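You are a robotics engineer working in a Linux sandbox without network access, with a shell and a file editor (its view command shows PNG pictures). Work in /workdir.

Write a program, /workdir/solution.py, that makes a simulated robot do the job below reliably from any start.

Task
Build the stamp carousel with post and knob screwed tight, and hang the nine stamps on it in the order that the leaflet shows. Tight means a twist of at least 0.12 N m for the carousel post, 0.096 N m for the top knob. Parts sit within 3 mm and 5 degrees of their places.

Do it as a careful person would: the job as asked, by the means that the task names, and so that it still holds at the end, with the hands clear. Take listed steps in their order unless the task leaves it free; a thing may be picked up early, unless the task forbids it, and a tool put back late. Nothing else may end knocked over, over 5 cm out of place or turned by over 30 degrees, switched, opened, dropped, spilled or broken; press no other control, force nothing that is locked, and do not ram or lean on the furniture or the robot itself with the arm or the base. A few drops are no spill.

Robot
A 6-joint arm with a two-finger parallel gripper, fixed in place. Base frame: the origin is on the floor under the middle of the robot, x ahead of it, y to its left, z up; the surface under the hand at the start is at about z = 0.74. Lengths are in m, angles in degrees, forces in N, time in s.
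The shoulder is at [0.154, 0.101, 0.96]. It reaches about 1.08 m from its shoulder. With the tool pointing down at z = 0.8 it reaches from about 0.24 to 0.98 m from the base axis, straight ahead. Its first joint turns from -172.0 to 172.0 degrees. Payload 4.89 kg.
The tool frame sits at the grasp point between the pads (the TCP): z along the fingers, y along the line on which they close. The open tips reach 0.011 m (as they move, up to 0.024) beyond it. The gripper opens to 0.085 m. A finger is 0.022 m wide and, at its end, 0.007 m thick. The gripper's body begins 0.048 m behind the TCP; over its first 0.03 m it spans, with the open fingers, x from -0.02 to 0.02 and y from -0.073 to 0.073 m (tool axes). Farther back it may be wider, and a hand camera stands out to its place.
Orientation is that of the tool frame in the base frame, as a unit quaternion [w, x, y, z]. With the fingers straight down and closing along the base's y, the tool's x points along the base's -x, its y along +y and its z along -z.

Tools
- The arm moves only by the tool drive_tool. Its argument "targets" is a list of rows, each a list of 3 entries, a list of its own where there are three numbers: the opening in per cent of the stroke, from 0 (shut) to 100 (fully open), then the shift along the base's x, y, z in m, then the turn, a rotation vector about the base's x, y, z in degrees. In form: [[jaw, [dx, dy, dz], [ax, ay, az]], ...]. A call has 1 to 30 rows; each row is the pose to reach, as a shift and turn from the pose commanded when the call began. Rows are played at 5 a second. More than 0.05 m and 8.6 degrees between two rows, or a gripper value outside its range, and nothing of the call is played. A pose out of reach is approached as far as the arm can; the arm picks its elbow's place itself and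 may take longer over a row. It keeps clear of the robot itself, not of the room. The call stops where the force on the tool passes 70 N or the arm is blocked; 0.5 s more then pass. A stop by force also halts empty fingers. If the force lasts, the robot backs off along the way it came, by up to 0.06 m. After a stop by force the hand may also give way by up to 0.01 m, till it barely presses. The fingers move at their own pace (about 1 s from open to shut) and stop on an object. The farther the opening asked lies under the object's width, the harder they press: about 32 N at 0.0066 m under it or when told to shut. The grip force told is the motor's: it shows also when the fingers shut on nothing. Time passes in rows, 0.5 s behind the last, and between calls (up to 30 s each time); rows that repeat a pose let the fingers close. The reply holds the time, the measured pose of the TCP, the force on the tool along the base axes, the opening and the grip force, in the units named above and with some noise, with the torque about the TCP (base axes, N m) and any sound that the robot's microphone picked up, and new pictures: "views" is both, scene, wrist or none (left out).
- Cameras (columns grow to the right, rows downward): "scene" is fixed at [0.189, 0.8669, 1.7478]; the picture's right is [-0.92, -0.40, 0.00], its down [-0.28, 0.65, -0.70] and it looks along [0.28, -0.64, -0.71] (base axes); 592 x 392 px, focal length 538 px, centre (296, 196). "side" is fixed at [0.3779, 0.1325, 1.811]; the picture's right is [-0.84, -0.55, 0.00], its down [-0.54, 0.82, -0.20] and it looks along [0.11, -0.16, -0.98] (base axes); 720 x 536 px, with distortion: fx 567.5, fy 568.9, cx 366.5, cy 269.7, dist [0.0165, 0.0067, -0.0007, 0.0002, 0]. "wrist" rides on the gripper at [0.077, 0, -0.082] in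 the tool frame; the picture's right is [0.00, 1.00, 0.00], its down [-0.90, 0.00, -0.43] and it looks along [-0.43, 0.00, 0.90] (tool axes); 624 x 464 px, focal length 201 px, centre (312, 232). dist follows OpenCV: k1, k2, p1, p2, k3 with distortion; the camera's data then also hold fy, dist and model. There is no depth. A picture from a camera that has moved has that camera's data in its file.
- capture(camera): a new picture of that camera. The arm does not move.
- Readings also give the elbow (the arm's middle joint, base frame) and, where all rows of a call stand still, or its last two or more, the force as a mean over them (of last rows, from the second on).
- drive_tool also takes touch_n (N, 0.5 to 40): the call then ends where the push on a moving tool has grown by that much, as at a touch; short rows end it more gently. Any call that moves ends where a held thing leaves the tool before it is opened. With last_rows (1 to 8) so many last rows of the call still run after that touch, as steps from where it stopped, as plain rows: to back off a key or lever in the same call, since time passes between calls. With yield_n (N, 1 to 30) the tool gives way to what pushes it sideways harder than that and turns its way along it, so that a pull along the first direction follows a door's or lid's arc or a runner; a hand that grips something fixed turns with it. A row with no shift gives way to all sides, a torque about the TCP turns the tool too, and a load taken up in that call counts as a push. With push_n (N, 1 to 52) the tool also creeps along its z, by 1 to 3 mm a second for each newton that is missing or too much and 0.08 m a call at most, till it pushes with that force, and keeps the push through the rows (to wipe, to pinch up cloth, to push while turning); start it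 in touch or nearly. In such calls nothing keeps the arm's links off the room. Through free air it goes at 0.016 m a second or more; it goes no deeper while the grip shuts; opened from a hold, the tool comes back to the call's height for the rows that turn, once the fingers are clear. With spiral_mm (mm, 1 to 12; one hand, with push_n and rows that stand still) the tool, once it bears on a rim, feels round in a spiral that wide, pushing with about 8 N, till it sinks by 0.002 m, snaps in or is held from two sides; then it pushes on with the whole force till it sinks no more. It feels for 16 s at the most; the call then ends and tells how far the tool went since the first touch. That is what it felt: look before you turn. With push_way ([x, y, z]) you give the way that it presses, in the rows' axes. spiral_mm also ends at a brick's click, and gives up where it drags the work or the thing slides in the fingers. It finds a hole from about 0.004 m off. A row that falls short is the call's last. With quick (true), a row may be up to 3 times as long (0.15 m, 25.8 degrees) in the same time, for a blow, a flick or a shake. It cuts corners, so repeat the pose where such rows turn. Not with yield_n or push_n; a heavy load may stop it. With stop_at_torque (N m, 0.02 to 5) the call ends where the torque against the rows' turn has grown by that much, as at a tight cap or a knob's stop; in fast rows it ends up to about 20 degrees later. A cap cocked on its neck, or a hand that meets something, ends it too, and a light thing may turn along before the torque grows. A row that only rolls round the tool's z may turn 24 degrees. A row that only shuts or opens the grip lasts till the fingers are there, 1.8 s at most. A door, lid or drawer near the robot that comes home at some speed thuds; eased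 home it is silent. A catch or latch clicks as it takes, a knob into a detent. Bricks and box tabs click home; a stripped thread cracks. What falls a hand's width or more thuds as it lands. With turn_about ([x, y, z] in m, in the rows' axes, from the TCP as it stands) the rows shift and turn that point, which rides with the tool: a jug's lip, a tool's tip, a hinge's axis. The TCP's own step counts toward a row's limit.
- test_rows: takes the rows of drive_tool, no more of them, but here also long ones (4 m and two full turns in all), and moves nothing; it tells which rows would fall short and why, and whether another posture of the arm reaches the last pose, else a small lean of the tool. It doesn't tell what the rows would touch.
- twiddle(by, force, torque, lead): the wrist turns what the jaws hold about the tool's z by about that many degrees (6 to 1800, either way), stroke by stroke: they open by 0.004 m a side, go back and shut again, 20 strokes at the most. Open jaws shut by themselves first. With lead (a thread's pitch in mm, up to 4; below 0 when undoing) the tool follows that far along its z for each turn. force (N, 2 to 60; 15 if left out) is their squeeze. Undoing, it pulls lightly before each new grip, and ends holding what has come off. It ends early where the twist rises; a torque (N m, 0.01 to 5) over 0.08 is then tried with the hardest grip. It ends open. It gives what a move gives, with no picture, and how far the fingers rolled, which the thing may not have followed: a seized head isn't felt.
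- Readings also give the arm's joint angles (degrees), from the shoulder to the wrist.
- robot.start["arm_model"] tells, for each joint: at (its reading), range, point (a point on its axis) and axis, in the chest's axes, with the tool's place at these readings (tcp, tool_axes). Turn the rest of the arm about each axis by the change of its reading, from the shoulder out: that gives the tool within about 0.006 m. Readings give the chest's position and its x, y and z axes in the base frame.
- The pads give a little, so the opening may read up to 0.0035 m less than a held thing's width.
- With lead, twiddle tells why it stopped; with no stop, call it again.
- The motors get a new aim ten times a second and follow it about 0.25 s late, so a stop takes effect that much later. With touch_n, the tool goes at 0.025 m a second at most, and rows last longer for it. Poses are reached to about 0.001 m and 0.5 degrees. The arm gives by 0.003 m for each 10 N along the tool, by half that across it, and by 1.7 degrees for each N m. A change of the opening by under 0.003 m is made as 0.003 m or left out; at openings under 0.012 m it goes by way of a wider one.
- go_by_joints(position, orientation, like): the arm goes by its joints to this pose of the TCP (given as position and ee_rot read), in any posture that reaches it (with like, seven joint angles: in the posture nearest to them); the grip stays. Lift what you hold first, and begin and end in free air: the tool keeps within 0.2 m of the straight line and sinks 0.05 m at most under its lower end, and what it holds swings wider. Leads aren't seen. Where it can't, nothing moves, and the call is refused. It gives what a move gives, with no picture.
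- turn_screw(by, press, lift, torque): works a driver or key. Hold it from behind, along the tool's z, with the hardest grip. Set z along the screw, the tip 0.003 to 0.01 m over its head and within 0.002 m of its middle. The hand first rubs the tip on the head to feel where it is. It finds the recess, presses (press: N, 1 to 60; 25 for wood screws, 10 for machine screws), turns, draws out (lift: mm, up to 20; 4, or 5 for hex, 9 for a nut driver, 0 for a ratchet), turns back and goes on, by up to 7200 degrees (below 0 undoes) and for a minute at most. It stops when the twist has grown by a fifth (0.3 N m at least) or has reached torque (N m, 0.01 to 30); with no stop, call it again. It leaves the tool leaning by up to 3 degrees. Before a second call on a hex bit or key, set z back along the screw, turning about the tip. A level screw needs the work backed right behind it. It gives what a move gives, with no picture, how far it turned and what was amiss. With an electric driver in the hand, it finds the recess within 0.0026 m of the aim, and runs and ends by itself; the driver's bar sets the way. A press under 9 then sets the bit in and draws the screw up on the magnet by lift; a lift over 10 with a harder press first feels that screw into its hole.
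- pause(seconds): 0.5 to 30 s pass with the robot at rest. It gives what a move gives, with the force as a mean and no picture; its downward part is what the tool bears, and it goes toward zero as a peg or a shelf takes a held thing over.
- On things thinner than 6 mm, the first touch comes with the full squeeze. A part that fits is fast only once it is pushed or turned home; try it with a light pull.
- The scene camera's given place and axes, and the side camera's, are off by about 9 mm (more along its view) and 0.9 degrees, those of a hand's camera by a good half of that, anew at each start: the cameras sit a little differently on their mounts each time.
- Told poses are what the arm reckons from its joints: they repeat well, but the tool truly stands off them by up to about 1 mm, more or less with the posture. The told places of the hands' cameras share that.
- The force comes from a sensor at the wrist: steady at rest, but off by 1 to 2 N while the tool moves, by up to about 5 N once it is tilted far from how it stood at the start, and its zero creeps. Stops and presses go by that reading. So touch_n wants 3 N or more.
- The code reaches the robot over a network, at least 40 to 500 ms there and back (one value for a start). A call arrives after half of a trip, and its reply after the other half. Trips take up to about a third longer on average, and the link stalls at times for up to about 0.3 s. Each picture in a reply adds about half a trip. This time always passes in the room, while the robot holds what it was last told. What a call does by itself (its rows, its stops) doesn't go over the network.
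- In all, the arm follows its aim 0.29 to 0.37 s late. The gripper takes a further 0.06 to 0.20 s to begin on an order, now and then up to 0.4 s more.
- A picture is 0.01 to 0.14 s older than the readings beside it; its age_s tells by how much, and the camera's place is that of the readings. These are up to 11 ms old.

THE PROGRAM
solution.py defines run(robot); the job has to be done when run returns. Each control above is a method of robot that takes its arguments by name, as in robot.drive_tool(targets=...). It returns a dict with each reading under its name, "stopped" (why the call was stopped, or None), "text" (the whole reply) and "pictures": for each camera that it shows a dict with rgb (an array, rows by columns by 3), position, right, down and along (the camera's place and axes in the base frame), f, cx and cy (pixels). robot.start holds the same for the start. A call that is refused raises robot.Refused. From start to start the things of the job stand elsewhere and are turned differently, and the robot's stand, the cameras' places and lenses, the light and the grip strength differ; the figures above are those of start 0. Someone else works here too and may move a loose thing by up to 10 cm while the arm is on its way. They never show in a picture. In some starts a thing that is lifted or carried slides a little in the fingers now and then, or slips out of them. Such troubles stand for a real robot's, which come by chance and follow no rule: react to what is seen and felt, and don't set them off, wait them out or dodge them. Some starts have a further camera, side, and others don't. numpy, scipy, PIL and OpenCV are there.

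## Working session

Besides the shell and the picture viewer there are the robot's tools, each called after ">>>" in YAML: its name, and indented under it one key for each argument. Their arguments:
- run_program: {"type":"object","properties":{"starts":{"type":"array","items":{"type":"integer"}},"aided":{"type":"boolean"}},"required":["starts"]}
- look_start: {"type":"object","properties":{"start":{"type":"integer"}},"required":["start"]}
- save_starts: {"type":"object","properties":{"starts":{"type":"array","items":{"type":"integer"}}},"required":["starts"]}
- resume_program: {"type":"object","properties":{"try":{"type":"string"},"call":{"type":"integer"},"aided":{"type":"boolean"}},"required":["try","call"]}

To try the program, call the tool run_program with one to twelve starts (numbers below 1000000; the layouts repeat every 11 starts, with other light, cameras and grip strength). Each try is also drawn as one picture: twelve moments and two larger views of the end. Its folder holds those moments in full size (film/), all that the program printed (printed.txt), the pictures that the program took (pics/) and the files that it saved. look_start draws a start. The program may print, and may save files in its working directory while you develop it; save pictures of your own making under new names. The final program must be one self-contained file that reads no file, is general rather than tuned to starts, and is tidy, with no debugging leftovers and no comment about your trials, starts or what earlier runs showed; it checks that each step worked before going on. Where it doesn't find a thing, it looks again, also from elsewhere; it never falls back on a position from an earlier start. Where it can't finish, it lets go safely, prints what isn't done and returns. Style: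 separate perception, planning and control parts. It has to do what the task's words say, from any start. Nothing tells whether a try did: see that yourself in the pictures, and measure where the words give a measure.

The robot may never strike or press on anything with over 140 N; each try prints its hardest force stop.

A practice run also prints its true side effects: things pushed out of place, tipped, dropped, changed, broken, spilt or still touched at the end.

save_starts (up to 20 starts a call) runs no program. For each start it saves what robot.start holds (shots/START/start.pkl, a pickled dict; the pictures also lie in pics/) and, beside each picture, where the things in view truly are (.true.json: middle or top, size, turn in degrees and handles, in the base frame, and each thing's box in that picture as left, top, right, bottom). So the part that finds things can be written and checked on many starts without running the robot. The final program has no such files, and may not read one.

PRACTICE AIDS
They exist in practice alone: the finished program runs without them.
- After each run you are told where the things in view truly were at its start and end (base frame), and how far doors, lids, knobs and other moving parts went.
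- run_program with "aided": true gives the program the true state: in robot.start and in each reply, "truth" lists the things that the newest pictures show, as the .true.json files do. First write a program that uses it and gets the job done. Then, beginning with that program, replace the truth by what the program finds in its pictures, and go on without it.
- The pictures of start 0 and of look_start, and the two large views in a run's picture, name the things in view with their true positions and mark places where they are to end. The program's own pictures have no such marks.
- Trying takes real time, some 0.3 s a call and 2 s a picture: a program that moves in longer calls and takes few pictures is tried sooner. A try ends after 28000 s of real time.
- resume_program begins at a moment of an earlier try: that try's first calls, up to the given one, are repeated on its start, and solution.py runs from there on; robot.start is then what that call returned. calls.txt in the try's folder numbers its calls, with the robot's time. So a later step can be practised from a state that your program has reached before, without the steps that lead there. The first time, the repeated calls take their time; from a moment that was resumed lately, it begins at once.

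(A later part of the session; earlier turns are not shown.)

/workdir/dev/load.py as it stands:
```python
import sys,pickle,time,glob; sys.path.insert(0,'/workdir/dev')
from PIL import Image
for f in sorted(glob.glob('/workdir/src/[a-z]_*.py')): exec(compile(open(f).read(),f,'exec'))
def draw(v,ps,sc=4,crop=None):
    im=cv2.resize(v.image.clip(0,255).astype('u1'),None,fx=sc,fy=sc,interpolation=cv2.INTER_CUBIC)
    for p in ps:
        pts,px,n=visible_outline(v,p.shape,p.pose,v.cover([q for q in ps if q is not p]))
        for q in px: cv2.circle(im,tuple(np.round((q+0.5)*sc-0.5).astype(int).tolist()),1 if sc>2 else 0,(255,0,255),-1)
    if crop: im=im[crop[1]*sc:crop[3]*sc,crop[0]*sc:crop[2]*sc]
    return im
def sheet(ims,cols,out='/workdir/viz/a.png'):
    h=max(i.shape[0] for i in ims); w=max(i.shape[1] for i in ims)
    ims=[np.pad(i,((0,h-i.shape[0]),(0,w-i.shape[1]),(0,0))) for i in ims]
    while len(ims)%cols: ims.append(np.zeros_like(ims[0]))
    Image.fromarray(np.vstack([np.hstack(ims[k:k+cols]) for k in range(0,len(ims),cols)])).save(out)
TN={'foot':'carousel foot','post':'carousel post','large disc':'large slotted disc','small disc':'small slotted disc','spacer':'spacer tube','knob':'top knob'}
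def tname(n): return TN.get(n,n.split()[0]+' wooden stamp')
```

```bash
cd /workdir && sed -n 1,330p src/f_job.py
```

```text
# ======================================================================================
# The job
# ======================================================================================

# From the leaflet: the stamps of each disc in the order of hanging, each with the number of its
# keyhole, counted anticlockwise from the one that faces the reader.
LOWER_STAMPS = {"blue": 4, "green": 3, "yellow": 2, "orange": 1, "red": 0}
UPPER_STAMPS = {"white": 3, "teal": 2, "purple": 1, "pink": 0}

# Heights over the board in the finished carousel.
STUD_TOP = 30 * MM
POST_SEAT = 22 * MM
POST_TOP = POST_SEAT + POST.height
LARGE_DISC_SEAT = POST_SEAT + 60 * MM
SPACER_SEAT = LARGE_DISC_SEAT + LARGE_DISC.height
SMALL_DISC_SEAT = SPACER_SEAT + SPACER.height
KNOB_SEAT = SMALL_DISC_SEAT + SMALL_DISC.height + 0.5 * MM
STAMP_HANG = 46.5 * MM

POST_LEAD, POST_THREAD = 1.25, 5 * MM
KNOB_LEAD, KNOB_THREAD = 1.0, 6.5 * MM
POST_TORQUE, KNOB_TORQUE = 0.15, 0.2
CLEAR_RADIUS = 0.115
LOOK_HEIGHT = 0.25
TRIES = 6
KEEP = "keep"


def is_small(shift):
    return shift is not None and length(shift[:2]) < 2.5 * MM and abs(shift[2]) < 3.5 * MM


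class Job:
    """The steps of the leaflet, each checked and tried again where it fails."""

    def __init__(self, robot):
        self.sight = Sight(np.eye(4))
        self.arm = Arm(robot, self.sight)
        self.reach = Reach(robot.start)
        self.foot = Part("foot", FOOT, "black", loose=False)
        self.post = Part("post", POST, "mirror")
        self.large_disc = Part("large disc", LARGE_DISC, "white")
        self.small_disc = Part("small disc", SMALL_DISC, "white")
        self.spacer = Part("spacer", SPACER, "black")
        self.knob = Part("knob", KNOB, "black")
        self.stamps = {colour: Part(f"{colour} stamp", STAMP, colour) for colour in [*LOWER_STAMPS, *UPPER_STAMPS]}
        self.parts = [self.foot, self.large_disc, self.small_disc, *self.stamps.values(), self.spacer, self.knob, self.post]
        self.keyholes = {self.large_disc: LOWER_STAMPS, self.small_disc: UPPER_STAMPS}
        self.scene = self.planner = None
        self.steps = [(self.post, self.mount_post), (self.large_disc, self.mount_large_disc)]
        self.steps += [(self.stamps[colour], self.hang) for colour in LOWER_STAMPS]
        self.steps += [(self.spacer, self.mount_spacer), (self.small_disc, self.mount_small_disc), (self.knob, self.mount_knob)]
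        self.steps += [(self.stamps[colour], self.hang) for colour in UPPER_STAMPS]
        self.done, self.tries = set(), dict.fromkeys(self.parts, 0)

    @property
    def axis(self):
        """Where the carousel's axis meets the board."""
        return self.foot.pose[:3, 3]

    # ---- Getting to know the place ----

    def find_the_board(self):
        """Goes over the board until it sees all of it. Returns the view and the board."""
        high = TABLE_HEIGHT + 0.32
        view = View(self.arm.reply, self.sight)
        elsewhere = [(0.55, 0.0), (0.5, 0.35), (0.5, -0.35), (0.75, 0.0)]
        for _ in range(8):
            board = find_board(view)
            if board is None and not elsewhere:
                break
            spot = elsewhere.pop(0) if board is None else board[1].mean(0) - (0.03, 0)
            hand = self.arm.hand
            if board is not None and length(hand[:3] - (*spot, high)) < 0.04:
                return view, board
            self.arm.move([shifted(hand, max(high - hand[2], 0) * UP), np.array([*spot, high, 0, 0])], 0.045)
            view = self.arm.look()
        raise Trouble("the work board was not found")

    def look_from(self, stations):
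        """Views from hand poses given about the carousel's foot, as far as they can be reached."""
        views = []
        for station in stations:
            hand = self.reach.within(shifted(np.array(station, float), self.axis))
            if self.reach.links(hand[None]) is not None:
                self.travel(hand, lowest=min(station[2], LOOK_HEIGHT))
                views.append(self.arm.look())
        return views

    def look_across(self, place):
        """A view of a place from above, with the camera on another side than now."""
        for yaw in sorted(self.arm.hand[3] + np.array([-90, 90]), key=abs):
            views = self.look_from([(*(place - self.axis)[:2], LOOK_HEIGHT + 0.01, yaw, 0)])
            if views:
                return views
        return []

    def survey(self):
        """Calibrates the camera on board and foot, then finds all parts."""
        overview, (colour, corners) = self.find_the_board()
        self.sight.palette = Palette(colour)
        bench = Bench(corners, TABLE_HEIGHT + BOARD_THICKNESS)
        places = bench.places(6 * MM, bench.centre, 0.35)
        self.foot.pose, rating = search([(overview, overview.cover())], self.foot, [], places)
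        if rating < Scene.FOUND:
            raise Trouble("the carousel's foot was not found")
        self.planner = Planner(self.reach, bench, self.parts)
        around = self.look_from([(0, -0.26, 0.27, 0, 0), (0.04, -0.03, 0.26, 0, 28),
                                 (0, 0.26, 0.27, 0, 0), (-0.03, 0, 0.26, 0, -25)])
        turning = self.look_from([(0, 0, 0.23, yaw, 0) for yaw in (120, 30, -60, -150)])
        views, edges = [overview, *around, *turning], bench.edges()
        height, support = calibrate(self.sight, views, [self.foot, *edges], bench.height, [6 * MM] * 3 + [0.7] * 3)
        if support < 0.4:
            raise Trouble("the camera could not be calibrated")
        # Turning about the tool's own axis is free of the arm's errors, so it has the last word.
        calibrate(self.sight, turning, [self.foot, *edges], height, [2 * MM, 2 * MM, 1e-6, 0.3, 0.3, 1e-3])
        bench = Bench(corners_of(edges), height)
        bench.survey(views)
        self.scene, self.planner = Scene(bench, self.parts), Planner(self.reach, bench, self.parts)
        self.scene.review(views)
        if self.scene.lost():
            self.look_round(views)
        if self.post.pose is not None and lean_of(self.post.pose) < 30:
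            self.parts.append(Part("peg", PEG, "wood", self.post.pose.copy(), loose=False))

    def look_round(self, views=()):
        """Looks over the whole table, and again from other sides while a part is missing."""
        for stations in ([(0, -0.25, 0.28, 0, 0), (0, 0.25, 0.28, 0, 0)],
                         [(0.02, 0.12, 0.27, 90, 0), (0.02, -0.12, 0.27, -90, 0)],
                         [(0.05, -0.3, 0.25, -150, 0), (-0.14, 0, 0.25, 0, 15), (0.05, 0.3, 0.25, 130, 0)]):
            views = [*views, *self.look_from(stations)]
            self.scene.review(views)
            if not self.scene.lost():
                return

    def look_over(self):
        """Looks at the carousel from four sides: where it stands, how it is turned and what hangs on it."""
        yaws = np.array([135, 45, -45, -135]) * (1 if self.arm.hand[3] > 0 else -1)
        views = self.look_from([(*-0.07 * heading(yaw)[:2], LOOK_HEIGHT + 0.01, yaw, 0) for yaw in yaws])
        self.scene.follow_carousel(views)
        self.follow_discs(views)
        for stamp in self.stamps.values():
            if not stamp.loose:
                shift = self.misplacement(views, stamp)
                if not is_small(shift):
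                    self.reopen(stamp, shift)
        for disc in self.keyholes:
            most = 1.6 * MM if self.tries[disc] < TRIES - 2 else 3 * MM
            if len(self.hung_on(disc)) == disc.shape.slots and self.is_turned(disc, most):
                self.done.discard(disc)
        return views

    def follow_discs(self, views):
        for disc in self.keyholes:
            if not disc.loose:
                self.scene.follow_turn(views, disc, self.hung_on(disc))

    def turn_of(self, disc):
        return wrap(bearing(disc.pose[:3, 0]) - self.scene.bench.front)

    def is_turned(self, disc, most):
        """Whether a disc's keyholes stand farther than that from their places."""
        return abs(np.radians(self.turn_of(disc))) * disc.shape.slot_radius > most

    def hung_on(self, disc):
        return [self.stamps[colour] for colour in self.keyholes[disc] if not self.stamps[colour].loose]

    def misplacement(self, views, part):
        """How far a mounted part is seen from its place, up the post or along its slot; None if it is not seen."""
        way = unit((part.middle - self.axis) * [1, 1, 0]) + 0.3 * UP if part.shape is STAMP else UP
        shift, rating = self.scene.measure(views, part, np.outer([0, 4, 8, 12], way) * MM)
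        return shift if rating > 0.8 else None

    def reopen(self, part, shift):
        """Notes that a part has to be mounted again, and where it is if that is known."""
        part.pose, part.loose = None if shift is None else frame(shift) @ part.pose, True
        self.done.discard(part)

    # ---- Taking and setting down ----

    def travel(self, goal, opening=None, lowest=0.0):
        load = self.arm.load
        widest = load.width if load else max(opening or 0, self.arm.opening)
        waypoints = self.planner.route(self.arm.hand, goal, widest, load, lowest)
        if opening is not None:
            self.arm.opening = opening
        self.arm.move(waypoints, 0.03 if load else 0.045)

    def approach(self, part, choose):
        """Brings the hand before a part and looks, until the part is where the grasp expects it.

        choose() gives the grasp for the part's pose as it is then known, and what is to follow.
        """
        views, sure = [], False
        for _ in range(8):
            if part.pose is None:
                self.look_round()
            if part.pose is None:
                raise Trouble("it was not found")
            grasp, sequel = choose()
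            hover = drawn_back(grasp.hand, self.axis[2])
            if sure and np.all(np.abs(hover - self.arm.hand) < [0.015, 0.015, 0.015, 16, 6]):
                self.arm.opening = grasp.opening
                self.arm.trim(hover)
                return grasp, sequel
            self.travel(hover, grasp.opening)
            view, believed, missing = self.arm.look(), part.pose, self.scene.lost()
            self.scene.review([view], part.middle, skip=part)
            views = views + [view] if self.scene.shows([view], part) else [view]
            sure = self.scene.follow(part, views)
            if not sure:
                part.pose = believed if part.pose is None else part.pose
                views = [view, *self.look_across(part.middle)]
                self.scene.follow(part, views)
            if any(other not in missing for other in self.scene.lost()):
                self.look_round()
                sure = False
        raise Trouble("it could not be made out for sure")

    def take(self, grasp):
        arm, load = self.arm, grasp.load
        hover = arm.hand
        if arm.feel(grasp.hand, 5.0, 5 * MM):
            if length(arm.hand[:3] - grasp.hand[:3]) > 3 * MM:
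                arm.move([hover], 0.02)
                raise Trouble("the fingers met something on the way")
            arm.move([shifted(arm.hand, 2.5 * MM * UP)])
        grip, width = invert(arm.tool) @ load.part.pose, arm.set_opening(0)
        if not (width > 6 * MM if load.rough else -4.5 * MM < width - load.width < 3 * MM):
            arm.set_opening(grasp.opening)
            arm.move([hover], 0.02)
            raise Trouble("the fingers did not close on it")
        arm.load = replace(load, grip=grip, width=width) if load.rough else replace(load, grip=centred(grip, grasp.height))
        self.reopen(load.part, None)

    def check_grip(self):
        """Looks how the load lies in the fingers now. Returns the view."""
        load, view = self.arm.load, self.arm.look()
        grip, support = fit_grip(view, load.part, load.grip)
        if support < (0.62 if load.part.shape is KNOB else 0.4):
            load.rough = True
            raise Trouble("it does not lie in the fingers as it should")
        load.grip = grip
        return view

    def let_go(self):
        """Opens the fingers, draws back and looks at what it left."""
        arm = self.arm
        arm.set_opening((arm.load.width if arm.load else arm.reply["width"] - 8 * MM) + RELEASE)
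        arm.move([drawn_back(arm.hand, self.axis[2])], 0.02)
        return arm.look()

    def set_down(self, lean):
        """Sets the load down in the open at that lean, or with None as it is held."""
        arm, load = self.arm, self.arm.load
        plan = self.planner.set_down(load, arm.hand, lean)
        if plan is None:
            raise Trouble("there is no room to set it down")
        spot, placed = plan
        self.travel(shifted(placed, HOVER * UP))
        if lean is not None:
            self.check_grip()
            placed = resting(load, spot, placed[3], pitch_for(load.grip, lean))
            arm.move([shifted(placed, 0.015 * UP)], 0.02)
        arm.feel(shifted(placed, -10 * MM * UP), 3.5, 2.5 * MM)
        load.part.pose = hand_frame(placed) @ load.grip
        self.scene.follow(load.part, [self.let_go()])

    def restage(self, part):
        """Moves a part into the open, and stands it up or brings it nearer to that."""
        grasp, lean = self.approach(part, lambda: self.planner.restaging(part, self.arm.hand))
        self.take(grasp)
        self.set_down(lean)

    def fetch(self, part, pitch=0, then_yaw=0):
        """Takes a part as mounting needs it, standing it up or moving it first where it must."""
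        def choose():
            if lean_of(part.pose) < 30:
                for grasp in self.planner.grasps(part, [pitch], [self.arm.hand[3]] * 2 + [then_yaw])[:1]:
                    return grasp, KEEP
            return self.planner.restaging(part, self.arm.hand)

        for _ in range(6):
            grasp, lean = self.approach(part, choose)
            self.take(grasp)
            if lean == KEEP:
                return
            self.set_down(lean)
        raise Trouble("it could not be stood up")

    def clear_away(self, in_the_way):
        """Moves the loose parts that are in the way into the open."""
        for _ in range(len(self.parts)):
            blockers = [part for part in self.parts if part.loose and part.pose is not None and in_the_way(part)]
            if not blockers:
                return
            self.restage(min(blockers, key=lambda part: length(part.middle - self.arm.hand[:3])))

    # ---- Mounting ----

    def fixed_parts(self):
        return [part for part in self.parts if not part.loose]

    def slip_on(self, entry, seat):
        """Lowers the load over the stud or rod, whose top is at `entry`, until it rests at `seat`."""
        arm, load, shape = self.arm, self.arm.load, self.arm.load.part.shape

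        def hands(height, yaws):
            return holding(load.grip, self.axis + height * UP, yaws)

        def lined_up(near_yaw):
            if not isinstance(shape, Disc):
                return near_yaw
            spin = bearing((hand_frame(hands(0, [near_yaw])[0]) @ load.grip)[:3, 0])
            return near_yaw + wrap(self.scene.bench.front - spin, shape.slot_pitch)

        for _ in range(3):
            yaws = np.unique([round(lined_up(yaw), 1) for yaw in YAWS])
            ways = list(zip(hands(entry + 0.018, yaws), hands(seat, yaws)))
            gaps = [self.planner.delivery_gap(way, load, self.fixed_parts()) for way in ways]
            above, _ = best_of(ways, gaps, (np.abs(yaws - arm.hand[3]) + np.abs(yaws)) / 120)
            self.travel(above)
            view = self.check_grip()
            if shape is not POST or not self.scene.follow_carousel([view], least=2 * MM):
                break
        yaw = lined_up(above[3])
        start, seated = hands(entry + 0.010, [yaw])[0], hands(seat, [yaw])[0]
        if self.planner.gap([start, seated], load.width, load, self.fixed_parts()) < 0:
```

```bash
cd /workdir && sed -n 330,600p src/f_job.py; cat dev/debug.py dev/inject.py
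```

```text
        if self.planner.gap([start, seated], load.width, load, self.fixed_parts()) < 0:
            raise Trouble("it has shifted too far in the fingers")
        arm.trim(start)
        for width in (2 * MM, 3 * MM, 4 * MM, None):
            seated = hands(seat, [yaw])[0]
            if not arm.feel(shifted(arm.hand, (seated[2] - 6 * MM - arm.hand[2]) * UP)):
                raise Trouble("it finds no seat")
            if arm.hand[2] > seated[2] + 1.8 * MM:
                self.check_grip()
            if arm.load_pose[2, 3] < self.axis[2] + seat + 1.8 * MM:
                return
            if width:
                arm.wriggle_down(width)
        raise Trouble("it does not go down")

    def leave_at(self, part, pose):
        """Lets a mounted part go and checks that it sits at that pose."""
        part.pose, part.loose = pose, False
        views = [self.let_go()]
        self.follow_discs(views)
        if is_small(self.misplacement(views, part)):
            return
        views = self.look_over()
        if not part.loose:
            shift = self.misplacement(views, part)
            if is_small(shift):
                return
            self.reopen(part, shift)
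        raise Trouble("it is not seen in its place")

    def seat(self, height):
        return frame(self.axis + height * UP, self.scene.bench.front)

    def screw_on(self, part, entry, seat, thread, lead, torque):
        """Sets a part on its thread and turns it until that gets hard, with the hand true over the axis."""
        arm, (height, bite, width) = self.arm, part.shape.grips[0]

        def over_axis(yaw):
            return np.array([*(self.axis + (seat + height - bite + finger_tip(width)) * UP), yaw, 0])

        if part.loose:
            self.fetch(part)
            self.slip_on(entry, seat + thread)
            arm.wrench(self.axis, 45, torque)
            part.pose, part.loose = self.seat(seat), False
            arm.set_opening(width + 12 * MM)
        else:
            self.travel(drawn_back(over_axis(0), self.axis[2]), width + 12 * MM)
        for _ in range(8):
            arm.trim(over_axis(0))
            stop = arm.twiddle(540, lead, torque)
            if stop:
                break
        self.let_go()
        if "nothing" in stop:
            self.reopen(part, None)
        if "twist" not in stop and "too hard" not in stop:
            raise Trouble(f"its thread does not draw tight: {stop}")

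    def check_screwed_down(self, part):
        shift = self.misplacement(self.look_over(), part)
        if shift is not None and shift[2] > 3 * MM:
            raise Trouble("it is not screwed right down")

    def mount_post(self, post):
        self.clear_away(lambda part: part is not post and room(part, self.axis[None] + ring(0.03, 0.04)) < 0.02)
        self.screw_on(post, STUD_TOP, POST_SEAT, POST_THREAD, POST_LEAD, POST_TORQUE)
        self.tighten_post()
        self.check_screwed_down(post)

    def tighten_post(self):
        """The thin rod slips in the fingers, so the last turn is made on the thick sleeve."""
        arm, point, swing = self.arm, self.axis + (POST_SEAT + 0.051) * UP, 24.0

        def on_sleeve(yaw):
            hand = np.array([*point, yaw, 38.0])
            return shifted(hand, -12 * MM * hand_frame(hand)[:3, 2])

        ways = [[drawn_back(on_sleeve(yaw), self.axis[2]), on_sleeve(yaw), on_sleeve(yaw - swing),
                 drawn_back(on_sleeve(yaw - swing), self.axis[2])] for yaw in YAWS]
        gaps = [self.planner.gap(way, 0.04, near=[self.post]) for way in ways]
        hover, start, _, _ = best_of(ways, gaps, np.abs(YAWS - swing / 2) / 60)
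        self.travel(hover, 0.04)
        arm.trim(hover)
        tight = False
        for _ in range(3):
            if tight or arm.feel(start, 5.0, 5 * MM):
                break
            tight = arm.set_opening(0) > 18 * MM and arm.tighten(point, swing) > POST_TORQUE
            arm.set_opening(0.04)
        arm.move([drawn_back(arm.hand, self.axis[2])], 0.02)
        if not tight:
            raise Trouble("it is not tight")

    def mount_large_disc(self, disc):
        def under_the_disc(part):
            radii = length((apply(part.pose, part.shape.skin) - self.axis)[:, :2])
            return not isinstance(part.shape, Disc) and radii.min() < CLEAR_RADIUS

        self.clear_away(under_the_disc)
        self.fetch(disc, pitch=-32, then_yaw=-90)
        self.slip_on(POST_TOP, LARGE_DISC_SEAT)
        self.leave_at(disc, self.seat(LARGE_DISC_SEAT))

    def mount_spacer(self, spacer):
        self.fetch(spacer)
        self.slip_on(POST_TOP, SPACER_SEAT)
        self.leave_at(spacer, self.seat(SPACER_SEAT))

    def mount_small_disc(self, disc):
        self.fetch(disc)
        self.slip_on(POST_TOP, SMALL_DISC_SEAT)
        self.leave_at(disc, self.seat(SMALL_DISC_SEAT))

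    def mount_knob(self, knob):
        self.screw_on(knob, POST_TOP, KNOB_SEAT, KNOB_THREAD, KNOB_LEAD, KNOB_TORQUE)
        self.check_screwed_down(knob)

    def disc_of(self, stamp):
        return self.large_disc if stamp.colour in LOWER_STAMPS else self.small_disc

    def keyhole(self, stamp):
        """Where a stamp's bottom is when it hangs, and the way out of its keyhole."""
        disc = self.disc_of(stamp)
        outwards = heading(bearing(disc.pose[:3, 0]) + self.keyholes[disc][stamp.colour] * disc.shape.slot_pitch)
        return disc.pose[:3, 3] + disc.shape.slot_radius * outwards + (Disc.PLATE - STAMP_HANG) * UP, outwards

    def pitch_over(self, disc):
        """The pitch at which the hand gets at the heads of a disc's stamps."""
        return 30 if disc is self.large_disc and not self.small_disc.loose else 0

    def hang(self, stamp):
        """Slides a stamp's neck in through its slot and lowers its head into the keyhole."""
        arm, disc = self.arm, self.disc_of(stamp)
        seat, outwards = self.keyhole(stamp)
        raised = seat + 11.5 * MM * UP - 0.5 * MM * outwards
        outside = raised + 0.039 * outwards
        lane = np.linspace(outside, raised, 5)
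        facing = bearing(outwards) - 180
        self.clear_away(lambda part: part is not stamp and room(part, lane, STAMP.radius) < 8 * MM)
        self.fetch(stamp, self.pitch_over(disc), wrap(facing))
        load = arm.load
        yaws = facing + np.add.outer([-360, -180, 0, 180, 360], [-20, -10, 0, 10, 20]).ravel()
        ways = list(zip(*(holding(load.grip, spot, yaws) for spot in (outside, raised, seat))))
        gaps = [self.planner.delivery_gap(way, load, self.fixed_parts()) for way in ways]
        costs = np.abs(wrap(yaws - facing, 180)) / 15 + np.abs(yaws - arm.hand[3]) / 180
        yaw = best_of(yaws, gaps, costs)
        self.travel(holding(load.grip, outside, [yaw])[0])
        self.check_grip()
        before, inside, seated = (holding(load.grip, spot, [yaw])[0] for spot in (outside, raised, seat))
        if self.planner.gap([before, inside, seated], load.width, load, self.fixed_parts()) < 2 * MM:
            raise Trouble("it has shifted too far in the fingers")
        arm.trim(before)
        if arm.feel(inside, 4.0, 3 * MM) and length(arm.hand[:3] - inside[:3]) > 2 * MM:
            arm.move([before], 0.01)
            raise Trouble("it does not go into its slot")
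        arm.feel(shifted(seated, -2 * MM * UP), 3.0, 2 * MM)
        if self.is_turned(disc, 1.2 * MM):
            self.turn_back(disc, seat)
        self.leave_at(stamp, frame(self.keyhole(stamp)[0]))

    def turn_back(self, disc, seat):
        """Draws a disc that has turned back, by the stamp that the hand holds at that seat in it."""
        start, turn = self.arm.hand, self.turn_of(disc)
        for angle in np.linspace(0, -turn, 2 + int(abs(turn) / 8))[1:]:
            if self.arm.feel(shifted(start, apply(about(self.axis, angle), seat[None])[0] - seat), 4.0, 2 * MM):
                break
        reached = seat + self.arm.hand[:3] - start[:3]
        motion = about(self.axis, bearing(reached - self.axis) - bearing(seat - self.axis))
        for part in [disc, *self.hung_on(disc)]:
            part.pose = motion @ part.pose

    def true_up(self, disc):
        """Takes hold of one of the stamps that hang in a disc, to turn the disc back."""
        pitch = self.pitch_over(disc)
        grasps = [grasp for stamp in self.hung_on(disc) for grasp in self.planner.grasps(stamp, [pitch, 1.4 * pitch], [0])[:1]]
        if not grasps:
            raise Trouble("it has turned, and there is no room to turn it back")
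        grasp = min(grasps, key=lambda grasp: abs(grasp.hand[3]))
        stamp, hover = grasp.load.part, drawn_back(grasp.hand, self.axis[2])
        self.travel(hover, grasp.opening)
        self.arm.trim(hover)
        self.take(replace(grasp, hand=shifted(grasp.hand, 2 * MM * UP)))
        self.turn_back(disc, self.keyhole(stamp)[0])
        self.leave_at(stamp, frame(self.keyhole(stamp)[0]))
        self.done.add(stamp)

    # ---- The whole ----

    def free_the_hand(self):
        """Sets down what the hand holds, upright if it can, and opens the fingers."""
        for lean in (0, None, None):
            if self.arm.load and (lean is None or not self.arm.load.rough):
                try:
                    self.set_down(lean)
                except Trouble as trouble:
                    print(f"While setting down: {trouble}.")
        if self.arm.load or self.arm.reply["width"] < 0.03:
            self.arm.set_opening(max(self.arm.reply["width"] + RELEASE, 0.04))

    def recover(self, part):
        """Frees the hand and takes stock after a part's step has failed."""
        self.scene.upset = True
        self.free_the_hand()
        try:
            views = self.look_over()
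            if part.loose and part.pose is not None:
                views += self.look_across(part.middle)
                self.scene.follow(part, views, np.inf)
            self.look_round(views)
        except Trouble as trouble:
            print(f"While looking round: {trouble}.")

    def next_step(self):
        """The first step that is still to be done; a part of the stack that is missing ends the work."""
        for part, step in self.steps:
            if part not in self.done and self.tries[part] < TRIES:
                return part, self.true_up if part in self.keyholes and self.hung_on(part) else step
            if part not in self.done and part.loose and part.shape is not STAMP:
                break
        return None

    def build(self):
        while self.next_step():
            part, step = self.next_step()
            self.tries[part] += 1
            try:
                step(part)
                self.done.add(part)
            except Trouble as trouble:
                print(f"{part.name}: {trouble}.")
                self.recover(part)
            if not self.next_step():
                self.look_over()

    def withdraw(self):
        if self.scene:
            self.free_the_hand()
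            self.travel(np.array([*(self.axis + (-0.15, 0, 0.3)), 0, 0]), lowest=LOOK_HEIGHT)


def run(robot):
    job = Job(robot)
    for stage in ((job.survey, job.build), (job.withdraw,)):
        try:
            for action in stage:
                action()
        except Trouble as trouble:
            print(f"Stopped: {trouble}.")
    left = [part.name for part, _ in job.steps if part not in job.done]
    print(f"Not done: {', '.join(left)}." if left else "The carousel is built and all nine stamps hang on it.")


# ---- dev instrumentation ----
import pickle, traceback, time as _time
_LOG=[]; _S={}
_TN={'foot':'carousel foot','post':'carousel post','large disc':'large slotted disc','small disc':'small slotted disc','spacer':'spacer tube','knob':'top knob'}
_LF=open('log.txt','w')
def _p(*a):
    j=_S.get('job'); print('%6.1f c%d p%d'%(j.arm.reply['t'] if j else 0,_S.get('n',0),_S.get('pic',0)),*a,file=_LF,flush=True)
def _truth(name):
    t=_S.get('truth',{}).get(_TN.get(name,name.split()[0]+' wooden stamp')); return t
def _err(part,pose):
    t=_truth(part.name)
    if pose is None: return 'None'+(f" true {t['centre']} {t['tilt']}" if t else '')
    m=pose[:3,3]+pose[:3,2]*part.shape.height/2
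    return f"{m.round(4).tolist()} lean {lean_of(pose):.1f}"+(f" spin {wrap(bearing(pose[:3,0])-180,part.shape.slot_pitch):.1f}" if isinstance(part.shape,Disc) else '')+(f" ERR {((m-t['centre'])*1e3).round(1).tolist()} tilt {t['tilt']} yaw {t['yaw']}" if t else '')
def _wrap(cls,name,after=None,before=None):
    f=cls[name] if isinstance(cls,dict) else getattr(cls,name)
    def g(*a,**k):
        b=before(*a,**k) if before else None
        t0=_time.process_time(); r=f(*a,**k); dt=_time.process_time()-t0
        if after: after(r,*a,**k)
        if dt>8 and name in('route','restaging','grasps','find'): _p('slow',name,round(dt,1))
        return r
    if isinstance(cls,dict): cls[name]=g
    else: setattr(cls,name,g)
_call0=Arm._call
def _call(self,control,**k):
    old=self.reply; held=self.load.part.name if self.load else None
    try: return _call0(self,control,**k)
    finally:
        r=self.reply; _S['n']=_S.get('n',0)+1
        if r is not old:
            if r.get('pictures'):
                _S['pic']=_S.get('pic',0)+1
                _S['truth']={t['name']:t for t in r.get('truth',[])}
                q={a:b for a,b in r.items() if a not in('pictures','text')}; q['pictures']={'wrist':{a:b for a,b in r['pictures']['wrist'].items() if a!='rgb'}}
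                j=_S['job']; _LOG.append((q,[(p.name,None if p.pose is None else p.pose.copy(),p.loose) for p in j.parts],self.load and (self.load.part.name,self.load.grip.copy())))
            extra=[l for l in r['text'].split('\n') if any(w in l for w in('sound','thud','click','crack','heard'))]
            if r['stopped'] or control=='twiddle' or extra or 'spiral_mm' in k: _p('  ',control,held,r['position'],r['ft_force'],r['width'],(r['stopped'] or '')[:60],r.get('fingers rolled',''),extra,r['text'].split('\n')[-1][:200] if 'spiral_mm' in k else '')
Arm._call=_call
_wrap(Scene,'_search',lambda r,*a:_S.update(best='%.2f'%r[1]))
_wrap(Scene,'find',lambda r,s,part,v,*a:(r is not None or not a) and _p(' find',part.name,len(v),_S['best'],_err(part,r)))
def _grip(r,v,part,e):
    d=r[0]; th=lambda g:np.degrees(np.arctan2(g[0,2],g[2,2])); h=part.shape.grips[0,0]; pt=lambda g:g[:3,3]+h*g[:3,2]
    _p(' grip',part.name,'%.2f'%r[1],'d',((pt(d)-pt(e))*1e3).round(1).tolist(),'th %.1f'%wrap(th(d)-th(e)),'w',v.opening,_err(part,v.tool@d))
_wrap(globals(),'fit_grip',_grip)
_wrap(globals(),'calibrate',lambda r,s,*a:_p('calibrate',np.round(r,4),(s.mount[:3,3]*1e3).round(2),Rotation.from_matrix(s.mount[:3,:3]).as_rotvec(degrees=True).round(2),_err(a[1][0],a[1][0].pose)))
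_wrap(Scene,'measure',lambda r,s,v,part,st:_p(' measure',part.name,len(v),'%.2f'%r[1],(r[0]*1e3).round(1).tolist(),_err(part,part.pose)))
_wrap(Scene,'follow_carousel',lambda r,s,v,**k:_p(' carousel',len(v),r,_err(s.parts[0],s.parts[0].pose)))
_wrap(Scene,'follow',lambda r,s,part,v,*a:_p(' follow',part.name,len(v),r,_S.get('best'),_err(part,part.pose)))
_wrap(Scene,'follow_turn',lambda r,s,v,d,st:_p(' turn',d.name,len(st),'%.1f'%wrap(bearing(d.pose[:3,0])-180),_truth(d.name) and 'true %.0f'%wrap(_truth(d.name)['yaw']+90,d.shape.slot_pitch)))
_wrap(Job,'take',lambda r,s,g:_p(' took',g.load.part.name,g.hand.round(3).tolist(),'ROUGH'*g.load.rough,'off',((s.arm.hand-g.hand)[:3]*1e3).round(1).tolist(),s.arm.reply['width'],s.arm.reply['ft_force']))
_wrap(Job,'set_down',before=lambda s,lean:_p(' set_down',s.arm.load.part.name,lean))
for _n in('mount_post','mount_large_disc','mount_small_disc','mount_spacer','mount_knob','hang','true_up'): _wrap(Job,_n,before=lambda s,part:_p('==',part.name))
_wrap(Job,'recover',before=lambda s,part:_p('RECOVER',traceback.format_exc().strip().split('\n')[-1],[f.name for f in traceback.extract_tb(__import__('sys').exc_info()[2]) if f.name!='g'][1:]))
_wrap(Job,'look_round',before=lambda s,*a:_p('LOOK_ROUND',[p.name for p in s.scene.lost()]))
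_wrap(Job,'slip_on',lambda r,s,e,seat,**k:_p(' seated',((s.arm.load_pose[:3,3]-s.axis-seat*UP)*1e3).round(1).tolist(),s.arm.hand.round(3).tolist()))
_wrap(Arm,'tighten',lambda r,s,*a:_p(' tighten %.2f'%r,s.hand.round(3).tolist()))
_wrap(Arm,'twist',lambda r,s,*a:_p('  twist %.3f yaw %.1f'%(r,s.hand[3])))
for _n in('route','restaging','grasps'): _wrap(Planner,_n)
_wrap(Job,'__init__',lambda r,s,robot:_S.update(job=s))
_run0=run
def run(robot):
    try: _run0(robot)
    except Exception:
        _p(traceback.format_exc()); print(traceback.format_exc()[-700:])
    finally:
        j=_S['job']; _p('END')
        pickle.dump((_LOG,j.sight.mount,j.sight.palette and j.sight.palette.board_colour,j.scene and j.scene.bench.__dict__,{k:v for k,v in robot.start.items() if k!='pictures'}),open('log.pkl','wb'))

# ---- dev only: rehearsal of drops ----
_play0=Arm._play; _I={'seen':set(),'last':None}
def _play(self,hands,**o):
    if 'rng' not in _I: _I['rng']=np.random.default_rng(int(abs(np.sum(self.robot.start['pictures']['wrist']['rgb'].astype(np.int64))))%100000)
    load=self.load; rng=_I['rng']
    if load and not o and load is not _I['last'] and len(hands)>6:
        _I['last']=load
        if load.part.name not in _I['seen'] and rng.random()<(0.28 if load.part.shape is STAMP else 0.5):
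            _I['seen'].add(load.part.name)
            k=int(rng.integers(2,min(len(hands)-2,16))); tool=self.tool; fr=hand_frame(hands[:k+2])
            turns=Rotation.from_matrix(fr[:,:3,:3]@tool[:3,:3].T).as_rotvec(degrees=True)
            rows=[self._row(s,t) for s,t in zip(fr[:,:3,3]-tool[:3,3],turns)]
            for r in rows[k:]: r[0]=100*(load.width+0.008)/STROKE
            self.load=None; self._call('drive_tool',targets=rows); self.set_opening(0)
            _p('INJECTED DROP',load.part.name,self.hand.round(3).tolist())
            raise Trouble('it slipped out of the fingers')
    return _play0(self,hands,**o)
Arm._play=_play
```

```bash
cd /workdir && sed -n 75,175p runs/020_start47/log.txt | cut -c1-230; cat dev/replay.py dev/a2.py
```

```text
 545.6 c172 p37    drive_tool None [0.7011, -0.287, 0.939] [-0.1, -1.7, -0.2] 0.0333   ['heard: thud'] 
 547.6 c173 p37 INJECTED DROP yellow stamp [0.701, -0.288, 0.939, -106.673, -0.024]
 547.6 c173 p37 RECOVER <run_path>.Trouble: it slipped out of the fingers ['hang', 'travel', 'move', '_play']
 572.2 c182 p41  carousel 4 True [0.7484, -0.0477, 0.7614] lean 0.0 ERR [1.4, 0.3, 0.4] tilt 0 yaw -90.0
 572.2 c182 p41  turn large disc 2 0.1 true 0
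 572.2 c182 p41  measure blue stamp 4 1.72 [-0.2, 0.3, -0.9] [0.7267, 0.0189, 0.8194] lean 0.0 ERR [0.7, 1.9, 0.4] tilt 3 yaw 167.0
 572.2 c182 p41  measure green stamp 4 1.87 [-0.1, 0.2, -0.7] [0.805, -0.0064, 0.8194] lean 0.0 ERR [1.0, 1.6, 0.4] tilt 1 yaw 108.0
 572.2 c182 p41 LOOK_ROUND ['yellow stamp']
 586.3 c187 p43  find yellow stamp 6 1.80 [0.6783, -0.3199, 0.7809] lean 0.0 ERR [1.3, 1.1, 0.9] tilt 0 yaw 119.0
 586.3 c187 p43 == yellow stamp
 593.2 c189 p44  follow yellow stamp 1 True 1.61 [0.6777, -0.3199, 0.7809] lean 0.0 ERR [0.7, 1.1, 0.9] tilt 0 yaw 119.0
 604.7 c194 p44  took yellow stamp [0.678, -0.32, 0.819, 0.0, 0.0]  off [-0.5, -0.5, 0.8] 0.0247 [-0.2, -1.2, 1.1]
 612.7 c197 p45  grip yellow stamp 0.77 d [0.8, 0.7, -0.2] th -0.4 w 0.0247 [0.8355, -0.1105, 0.8311] lean 0.4 ERR [0.5, 1.5, 1.1] tilt 0 yaw 83.0
 629.4 c205 p46  turn large disc 3 0.4 true 0
 629.4 c205 p46  measure yellow stamp 1 1.94 [-0.3, 0.1, -0.8] [0.8053, -0.0884, 0.8194] lean 0.0 ERR [0.3, 1.6, 0.4] tilt 3 yaw 84.0
 629.4 c205 p46 == orange stamp
 635.2 c207 p47  follow orange stamp 1 True 1.66 [0.6476, 0.055, 0.7809] lean 0.0 ERR [0.6, 1.0, 0.9] tilt 0 yaw 149.0
 646.7 c212 p47  took orange stamp [0.648, 0.055, 0.819, -45.0, -0.0]  off [0.5, -0.1, 0.4] 0.0247 [0.3, -0.9, 0.7]
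 651.4 c213 p47    drive_tool None [0.715, -0.152, 0.9398] [0.2, -0.8, 0.6] 0.0333   ['heard: thud'] 
 653.5 c214 p47 INJECTED DROP orange stamp [0.715, -0.152, 0.94, -107.819, 0.143]
 653.5 c214 p47 RECOVER <run_path>.Trouble: it slipped out of the fingers ['hang', 'travel', 'move', '_play']
 677.8 c223 p51  carousel 4 True [0.7482, -0.0474, 0.7614] lean 0.0 ERR [1.2, 0.6, 0.4] tilt 0 yaw -90.0
 677.8 c223 p51  turn large disc 3 0.3 true 0
 677.8 c223 p51  measure blue stamp 4 1.71 [-0.1, 0.2, -1.0] [0.7262, 0.0191, 0.8194] lean 0.0 ERR [0.2, 2.1, 0.4] tilt 2 yaw 167.0
 677.8 c223 p51  measure green stamp 4 1.86 [0.1, 0.0, -0.6] [0.8046, -0.0059, 0.8194] lean 0.0 ERR [0.6, 1.1, 0.4] tilt 1 yaw 108.0
 677.8 c223 p51  measure yellow stamp 4 1.91 [-0.0, 0.1, -0.6] [0.8051, -0.0882, 0.8194] lean 0.0 ERR [0.1, 1.8, 0.4] tilt 3 yaw 84.0
 677.8 c223 p51 LOOK_ROUND ['orange stamp']
 692.4 c228 p53  find orange stamp 6 0.99 None true [0.728, -0.114, 0.769] 72
 710.6 c233 p55  find orange stamp 8 1.35 [0.7227, -0.1251, 0.7895] lean 21.1 ERR [-5.3, -11.1, 20.5] tilt 72 yaw 44.0
 710.6 c233 p55 == orange stamp
 718.0 c235 p56  follow orange stamp 1 False 0.00 None true [0.728, -0.114, 0.769] 72
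 726.1 c238 p57  follow orange stamp 2 True 1.49 [0.7224, -0.1252, 0.7895] lean 21.1 ERR [-5.6, -11.2, 20.5] tilt 72 yaw 44.0
 732.5 c240 p58  follow orange stamp 1 False 0.00 None true [0.728, -0.114, 0.769] 72
 740.6 c243 p59  follow orange stamp 2 True 1.34 [0.7221, -0.1244, 0.7895] lean 21.1 ERR [-5.9, -10.4, 20.5] tilt 72 yaw 44.0
 747.2 c245 p60  follow orange stamp 1 False 0.00 None true [0.728, -0.114, 0.769] 72
 755.3 c248 p61  follow orange stamp 2 True 1.32 [0.7211, -0.1256, 0.7895] lean 21.1 ERR [-6.9, -11.6, 20.5] tilt 72 yaw 44.0
 762.0 c250 p62  follow orange stamp 1 False 0.00 None true [0.728, -0.114, 0.769] 72
 770.1 c253 p63  follow orange stamp 2 True 1.41 [0.7208, -0.1252, 0.7895] lean 21.1 ERR [-7.2, -11.2, 20.5] tilt 72 yaw 44.0
 776.6 c255 p64  follow orange stamp 1 False 0.00 None true [0.728, -0.114, 0.769] 72
 784.7 c258 p65  follow orange stamp 2 True 1.42 [0.7213, -0.1248, 0.7895] lean 21.1 ERR [-6.7, -10.8, 20.5] tilt 72 yaw 44.0
 791.2 c260 p66  follow orange stamp 1 False 0.00 None true [0.728, -0.114, 0.769] 72
 799.3 c263 p67  follow orange stamp 2 True 1.42 [0.7211, -0.1248, 0.7895] lean 21.1 ERR [-6.9, -10.8, 20.5] tilt 72 yaw 44.0
 805.9 c265 p68  follow orange stamp 1 False 0.00 None true [0.728, -0.114, 0.769] 72
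 813.9 c268 p69  follow orange stamp 2 True 1.35 [0.721, -0.1249, 0.7895] lean 21.1 ERR [-7.0, -10.9, 20.5] tilt 72 yaw 44.0
 820.4 c270 p70  follow orange stamp 1 False 0.00 None true [0.728, -0.114, 0.769] 72
 828.5 c273 p71  follow orange stamp 2 True 1.33 [0.7207, -0.1251, 0.7895] lean 21.1 ERR [-7.3, -11.1, 20.5] tilt 72 yaw 44.0
 828.5 c273 p71 RECOVER <run_path>.Trouble: it could not be made out for sure ['hang', 'fetch', 'approach']
 854.4 c282 p75  carousel 4 True [0.7483, -0.0477, 0.7614] lean 0.0 ERR [1.3, 0.3, 0.4] tilt 0 yaw -90.0
 854.4 c282 p75  turn large disc 3 0.4 true 0
 854.4 c282 p75  measure blue stamp 4 1.71 [-0.1, 0.4, -1.1] [0.7262, 0.0188, 0.8194] lean 0.0 ERR [0.2, 1.8, 0.4] tilt 2 yaw 167.0
 854.4 c282 p75  measure green stamp 4 1.86 [0.0, 0.2, -0.8] [0.8046, -0.0061, 0.8194] lean 0.0 ERR [0.6, 0.9, 0.4] tilt 1 yaw 108.0
 854.4 c282 p75  measure yellow stamp 4 1.86 [0.0, 0.0, -0.9] [0.8052, -0.0884, 0.8194] lean 0.0 ERR [0.2, 1.6, 0.4] tilt 3 yaw 84.0
 860.9 c284 p76  follow orange stamp 5 True 1.14 [0.7206, -0.1254, 0.7895] lean 21.1 ERR [-7.4, -11.4, 20.5] tilt 72 yaw 44.0
 860.9 c284 p76 LOOK_ROUND []
 873.6 c288 p78 == orange stamp
 880.1 c290 p79  follow orange stamp 1 False 0.00 None true [0.728, -0.114, 0.769] 72
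 888.0 c293 p80  follow orange stamp 2 True 1.43 [0.7212, -0.1246, 0.7895] lean 21.1 ERR [-6.8, -10.6, 20.5] tilt 72 yaw 44.0
 894.8 c295 p81  follow orange stamp 1 False 0.00 None true [0.728, -0.114, 0.769] 72
 902.8 c298 p82  follow orange stamp 2 True 1.39 [0.7208, -0.1247, 0.7895] lean 21.1 ERR [-7.2, -10.7, 20.5] tilt 72 yaw 44.0
 909.4 c300 p83  follow orange stamp 1 False 0.00 None true [0.728, -0.114, 0.769] 72
 917.5 c303 p84  follow orange stamp 2 True 1.47 [0.7205, -0.1246, 0.7895] lean 21.1 ERR [-7.5, -10.6, 20.5] tilt 72 yaw 44.0
 924.2 c305 p85  follow orange stamp 1 False 0.00 None true [0.728, -0.114, 0.769] 72
 932.2 c308 p86  follow orange stamp 2 True 1.46 [0.7206, -0.1244, 0.7895] lean 21.1 ERR [-7.4, -10.4, 20.5] tilt 72 yaw 44.0
 938.8 c310 p87  follow orange stamp 1 False 0.00 None true [0.728, -0.114, 0.769] 72
 947.0 c313 p88  follow orange stamp 2 True 1.33 [0.7203, -0.1248, 0.7895] lean 21.1 ERR [-7.7, -10.8, 20.5] tilt 72 yaw 44.0
 953.5 c315 p89  follow orange stamp 1 False 0.00 None true [0.728, -0.114, 0.769] 72
 961.5 c318 p90  follow orange stamp 2 True 1.40 [0.7205, -0.1251, 0.7895] lean 21.1 ERR [-7.5, -11.1, 20.5] tilt 72 yaw 44.0
 968.1 c320 p91  follow orange stamp 1 False 0.94 None true [0.728, -0.114, 0.769] 72
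 976.2 c323 p92  follow orange stamp 2 True 1.05 [0.7217, -0.1241, 0.7895] lean 21.1 ERR [-6.3, -10.1, 20.5] tilt 72 yaw 44.0
 982.8 c325 p93  follow orange stamp 3 False 0.92 None true [0.728, -0.114, 0.769] 72
 992.0 c328 p94  follow orange stamp 2 False 0.95 None true [0.728, -0.114, 0.769] 72
 992.0 c328 p94 LOOK_ROUND ['orange stamp']
1002.5 c332 p96  find orange stamp 2 0.97 None true [0.728, -0.114, 0.769] 72
1018.3 c337 p98  find orange stamp 4 1.05 None true [0.728, -0.114, 0.769] 72
1042.0 c345 p101  find orange stamp 7 1.43 [0.7293, -0.1128, 0.769] lean 71.0 ERR [1.3, 1.2, 0.0] tilt 72 yaw 44.0
1042.0 c345 p101 RECOVER <run_path>.Trouble: it could not be made out for sure ['hang', 'fetch', 'approach']
1067.3 c353 p105  carousel 4 True [0.7481, -0.0476, 0.7614] lean 0.0 ERR [1.1, 0.4, 0.4] tilt 0 yaw -90.0
1067.3 c353 p105  turn large disc 3 0.4 true 0
1067.3 c353 p105  measure blue stamp 4 1.72 [-0.2, 0.3, -0.9] [0.726, 0.0188, 0.8194] lean 0.0 ERR [0.0, 1.8, 0.4] tilt 2 yaw 167.0
1067.3 c353 p105  measure green stamp 4 1.83 [0.1, 0.1, -0.5] [0.8044, -0.0061, 0.8194] lean 0.0 ERR [0.4, 0.9, 0.4] tilt 1 yaw 108.0
1067.3 c353 p105  measure yellow stamp 4 1.84 [-0.1, -0.0, -0.5] [0.805, -0.0883, 0.8194] lean 0.0 ERR [-0.0, 1.7, 0.4] tilt 3 yaw 84.0
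1073.7 c355 p106  follow orange stamp 5 True 1.21 [0.7282, -0.1122, 0.7696] lean 71.7 ERR [0.2, 1.8, 0.6] tilt 72 yaw 44.0
1073.7 c355 p106 LOOK_ROUND []
1086.3 c359 p108 == orange stamp
1093.6 c361 p109  follow orange stamp 1 True 1.17 [0.7289, -0.1127, 0.7693] lean 72.0 ERR [0.9, 1.3, 0.3] tilt 72 yaw 44.0
1105.1 c365 p109  took orange stamp [0.721, -0.142, 0.776, 75.011, 20.0] ROUGH off [-0.4, 0.8, -0.1] 0.0273 [-1.4, -1.6, 2.3]
1105.1 c365 p109  set_down orange stamp None
1113.8 c367 p109    drive_tool orange stamp [0.7433, 0.1471, 0.8565] [-1.6, -1.7, 6.1] 0.0268 stopped in row 12: the force on the tool passed its limit at  [] 
1113.8 c367 p109 RECOVER <run_path>.Trouble: the hand did not get to its goal: stopped in row 12: the force on the tool passed its limit at 103 N (the readings are from after the stop); the commanded pose is now the measured one [
1113.8 c367 p109  set_down orange stamp None
1116.6 c368 p109    drive_tool orange stamp [0.7419, 0.1559, 0.854] [-2.4, -1.7, 7.3] 0.0268 stopped in row 10: the force on the tool passed its limit at  [] 
1116.6 c368 p109  set_down orange stamp None
1119.3 c369 p109    drive_tool orange stamp [0.7276, 0.1419, 0.8556] [-3.3, -1.6, 6.7] 0.0268 stopped in row 9: the force on the tool passed its limit at   [] 
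1146.4 c379 p113  carousel 4 True [0.7176, 0.0922, 0.7614] lean 0.0 ERR [0.6, 0.2, 0.4] tilt 0 yaw 137.0
1146.4 c379 p113  turn large disc 3 -34.9 true -35
1146.4 c379 p113  measure blue stamp 4 0.79 [0.7, 0.7, 1.1] [0.738, 0.1591, 0.8194] lean 0.0 ERR [-1.0, 134.1, 0.4] tilt 0 yaw -16.0
1146.4 c379 p113  measure green stamp 4 0.10 [0.4, 0.3, -0.5] [0.7876, 0.0935, 0.8194] lean 0.0 ERR [126.6, 43.5, 0.4] tilt 1 yaw -70.0
1146.4 c379 p113  measure yellow stamp 4 0.94 [-0.1, -0.2, -0.7] [0.7405, 0.026, 0.8194] lean 0.0 ERR [80.5, -106.0, 0.4] tilt 2 yaw -100.0
1146.4 c379 p113 LOOK_ROUND ['blue stamp', 'green stamp', 'orange stamp']
1161.0 c384 p115  find blue stamp 6 0.78 None true [0.739, 0.025, 0.819] 0
1161.0 c384 p115  find green stamp 6 1.81 [0.6614, 0.0508, 0.818] lean 1.4 ERR [0.4, 0.8, -1.0] tilt 1 yaw -70.0
exec(open('/workdir/dev/load.py').read())
import os,json
class Run:
    def __init__(s,name):
        s.dir=glob.glob(f'/workdir/runs/{name}*')[0] if not os.path.isdir(f'/workdir/runs/{name}') else f'/workdir/runs/{name}'
        s.log,mount,col,bench,s.start=pickle.load(open(s.dir+'/log.pkl','rb'))
        s.files=sorted(f for f in glob.glob(s.dir+'/pics/*wrist*') if f.endswith(('.png','.jpg')))
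        s.files=s.files[len(s.files)-len(s.log):]
        class R: start=s.start; Refused=Exception
        j=s.job=Job(R); j.sight.mount=mount; j.sight.palette=Palette(col)
        if bench:
            b=Bench.__new__(Bench); b.front=180.0; b.__dict__.update(bench); s.bench=b
            s.at(len(s.log))
            j.scene=Scene(b,j.parts); j.planner=Planner(j.reach,b,j.parts)
        s.P={p.name.replace(' stamp',''):p for p in j.parts}
    def view(s,p):
        q=dict(s.log[p-1][0]); q['pictures']={'wrist':dict(q['pictures']['wrist'],rgb=np.array(Image.open(s.files[p-1]).convert('RGB')))}
        return View(q,s.job.sight)
    def truth(s,p): return {t['name']:t for t in s.log[p-1][0].get('truth',[])}
    def at(s,p):
        j=s.job; q,parts,load=s.log[p-1]; j.arm.reply=q
        for name,pose,loose in parts:
            if name not in [x.name for x in j.parts]: j.parts.append(Part('peg',PEG,'wood'))
            x=[x for x in j.parts if x.name==name][0]; x.pose=None if pose is None else pose.copy(); x.loose=loose
        j.arm.load=None
        if load:
            x=[x for x in j.parts if x.name==load[0]][0]; j.arm.load=Load(x,load[1].copy(),x.shape.grips[0,2])
        return j
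    def err(s,p,part,pose):
        t=s.truth(p).get(tname(part.name))
        if pose is None: return 'None'
        m=pose[:3,3]+pose[:3,2]*part.shape.height/2
        return f"{m.round(4).tolist()} lean {lean_of(pose):.0f}"+(f" ERR {((m-t['centre'])*1e3).round(1).tolist()} tilt {t['tilt']}" if t else '')
exec(open('/workdir/dev/replay.py').read())
# usage: run:pic[:part] ...
ims=[]
for a in sys.argv[1:]:
    n,p,*w=a.split(':'); p=int(p); r=Run(n); j=r.at(p); v=r.view(p)
    ps=[q for q in j.parts if q.pose is not None]
    if j.arm.load: ps.append(replace(j.arm.load.part,pose=v.tool@j.arm.load.grip))
    if w:
        t=r.truth(p)[tname(r.P[w[0]].name)]; c=v.project(np.array(t['centre'])).astype(int); h=int(w[1]) if len(w)>1 else 52
        c=np.clip(c,[h,h],[624-h,464-h]); ims.append(draw(v,ps if len(w)<3 else [],208//h,(c[0]-h,c[1]-h,c[0]+h,c[1]+h)))
    else: ims.append(draw(v,ps,1))
sheet(ims,3 if ims[0].shape[1]<500 else 2)
```

```bash
cd /workdir && cat dev/load.py; grep -n "^36[4-9]\|^ *36[4-9]" runs/020_start47/calls.txt | cut -c1-600; head -5 runs/020_start47/calls.txt | cut -c1-300
```

```text
import sys,pickle,time,glob; sys.path.insert(0,'/workdir/dev')
from PIL import Image
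for f in sorted(glob.glob('/workdir/src/[a-z]_*.py')): exec(compile(open(f).read(),f,'exec'))
def draw(v,ps,sc=4,crop=None):
    im=cv2.resize(v.image.clip(0,255).astype('u1'),None,fx=sc,fy=sc,interpolation=cv2.INTER_CUBIC)
    for p in ps:
        pts,px,n=visible_outline(v,p.shape,p.pose,v.cover([q for q in ps if q is not p]))
        for q in px: cv2.circle(im,tuple(np.round((q+0.5)*sc-0.5).astype(int).tolist()),1 if sc>2 else 0,(255,0,255),-1)
    if crop: im=im[crop[1]*sc:crop[3]*sc,crop[0]*sc:crop[2]*sc]
    return im
def sheet(ims,cols,out='/workdir/viz/a.png'):
    h=max(i.shape[0] for i in ims); w=max(i.shape[1] for i in ims)
    ims=[np.pad(i,((0,h-i.shape[0]),(0,w-i.shape[1]),(0,0))) for i in ims]
    while len(ims)%cols: ims.append(np.zeros_like(ims[0]))
    Image.fromarray(np.vstack([np.hstack(ims[k:k+cols]) for k in range(0,len(ims),cols)])).save(out)
TN={'foot':'carousel foot','post':'carousel post','large disc':'large slotted disc','small disc':'small slotted disc','spacer':'spacer tube','knob':'top knob'}
def tname(n): return TN.get(n,n.split()[0]+' wooden stamp')
364:364 1102.9 s drive_tool
365:365 1105.1 s drive_tool
366:366 1110.6 s drive_tool
367:367 1113.8 s drive_tool
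368:368 1116.6 s drive_tool
369:369 1119.3 s drive_tool
1 3.3 s drive_tool
2 4.5 s drive_tool
3 6.8 s drive_tool
4 8.0 s drive_tool
5 11.6 s drive_tool
```

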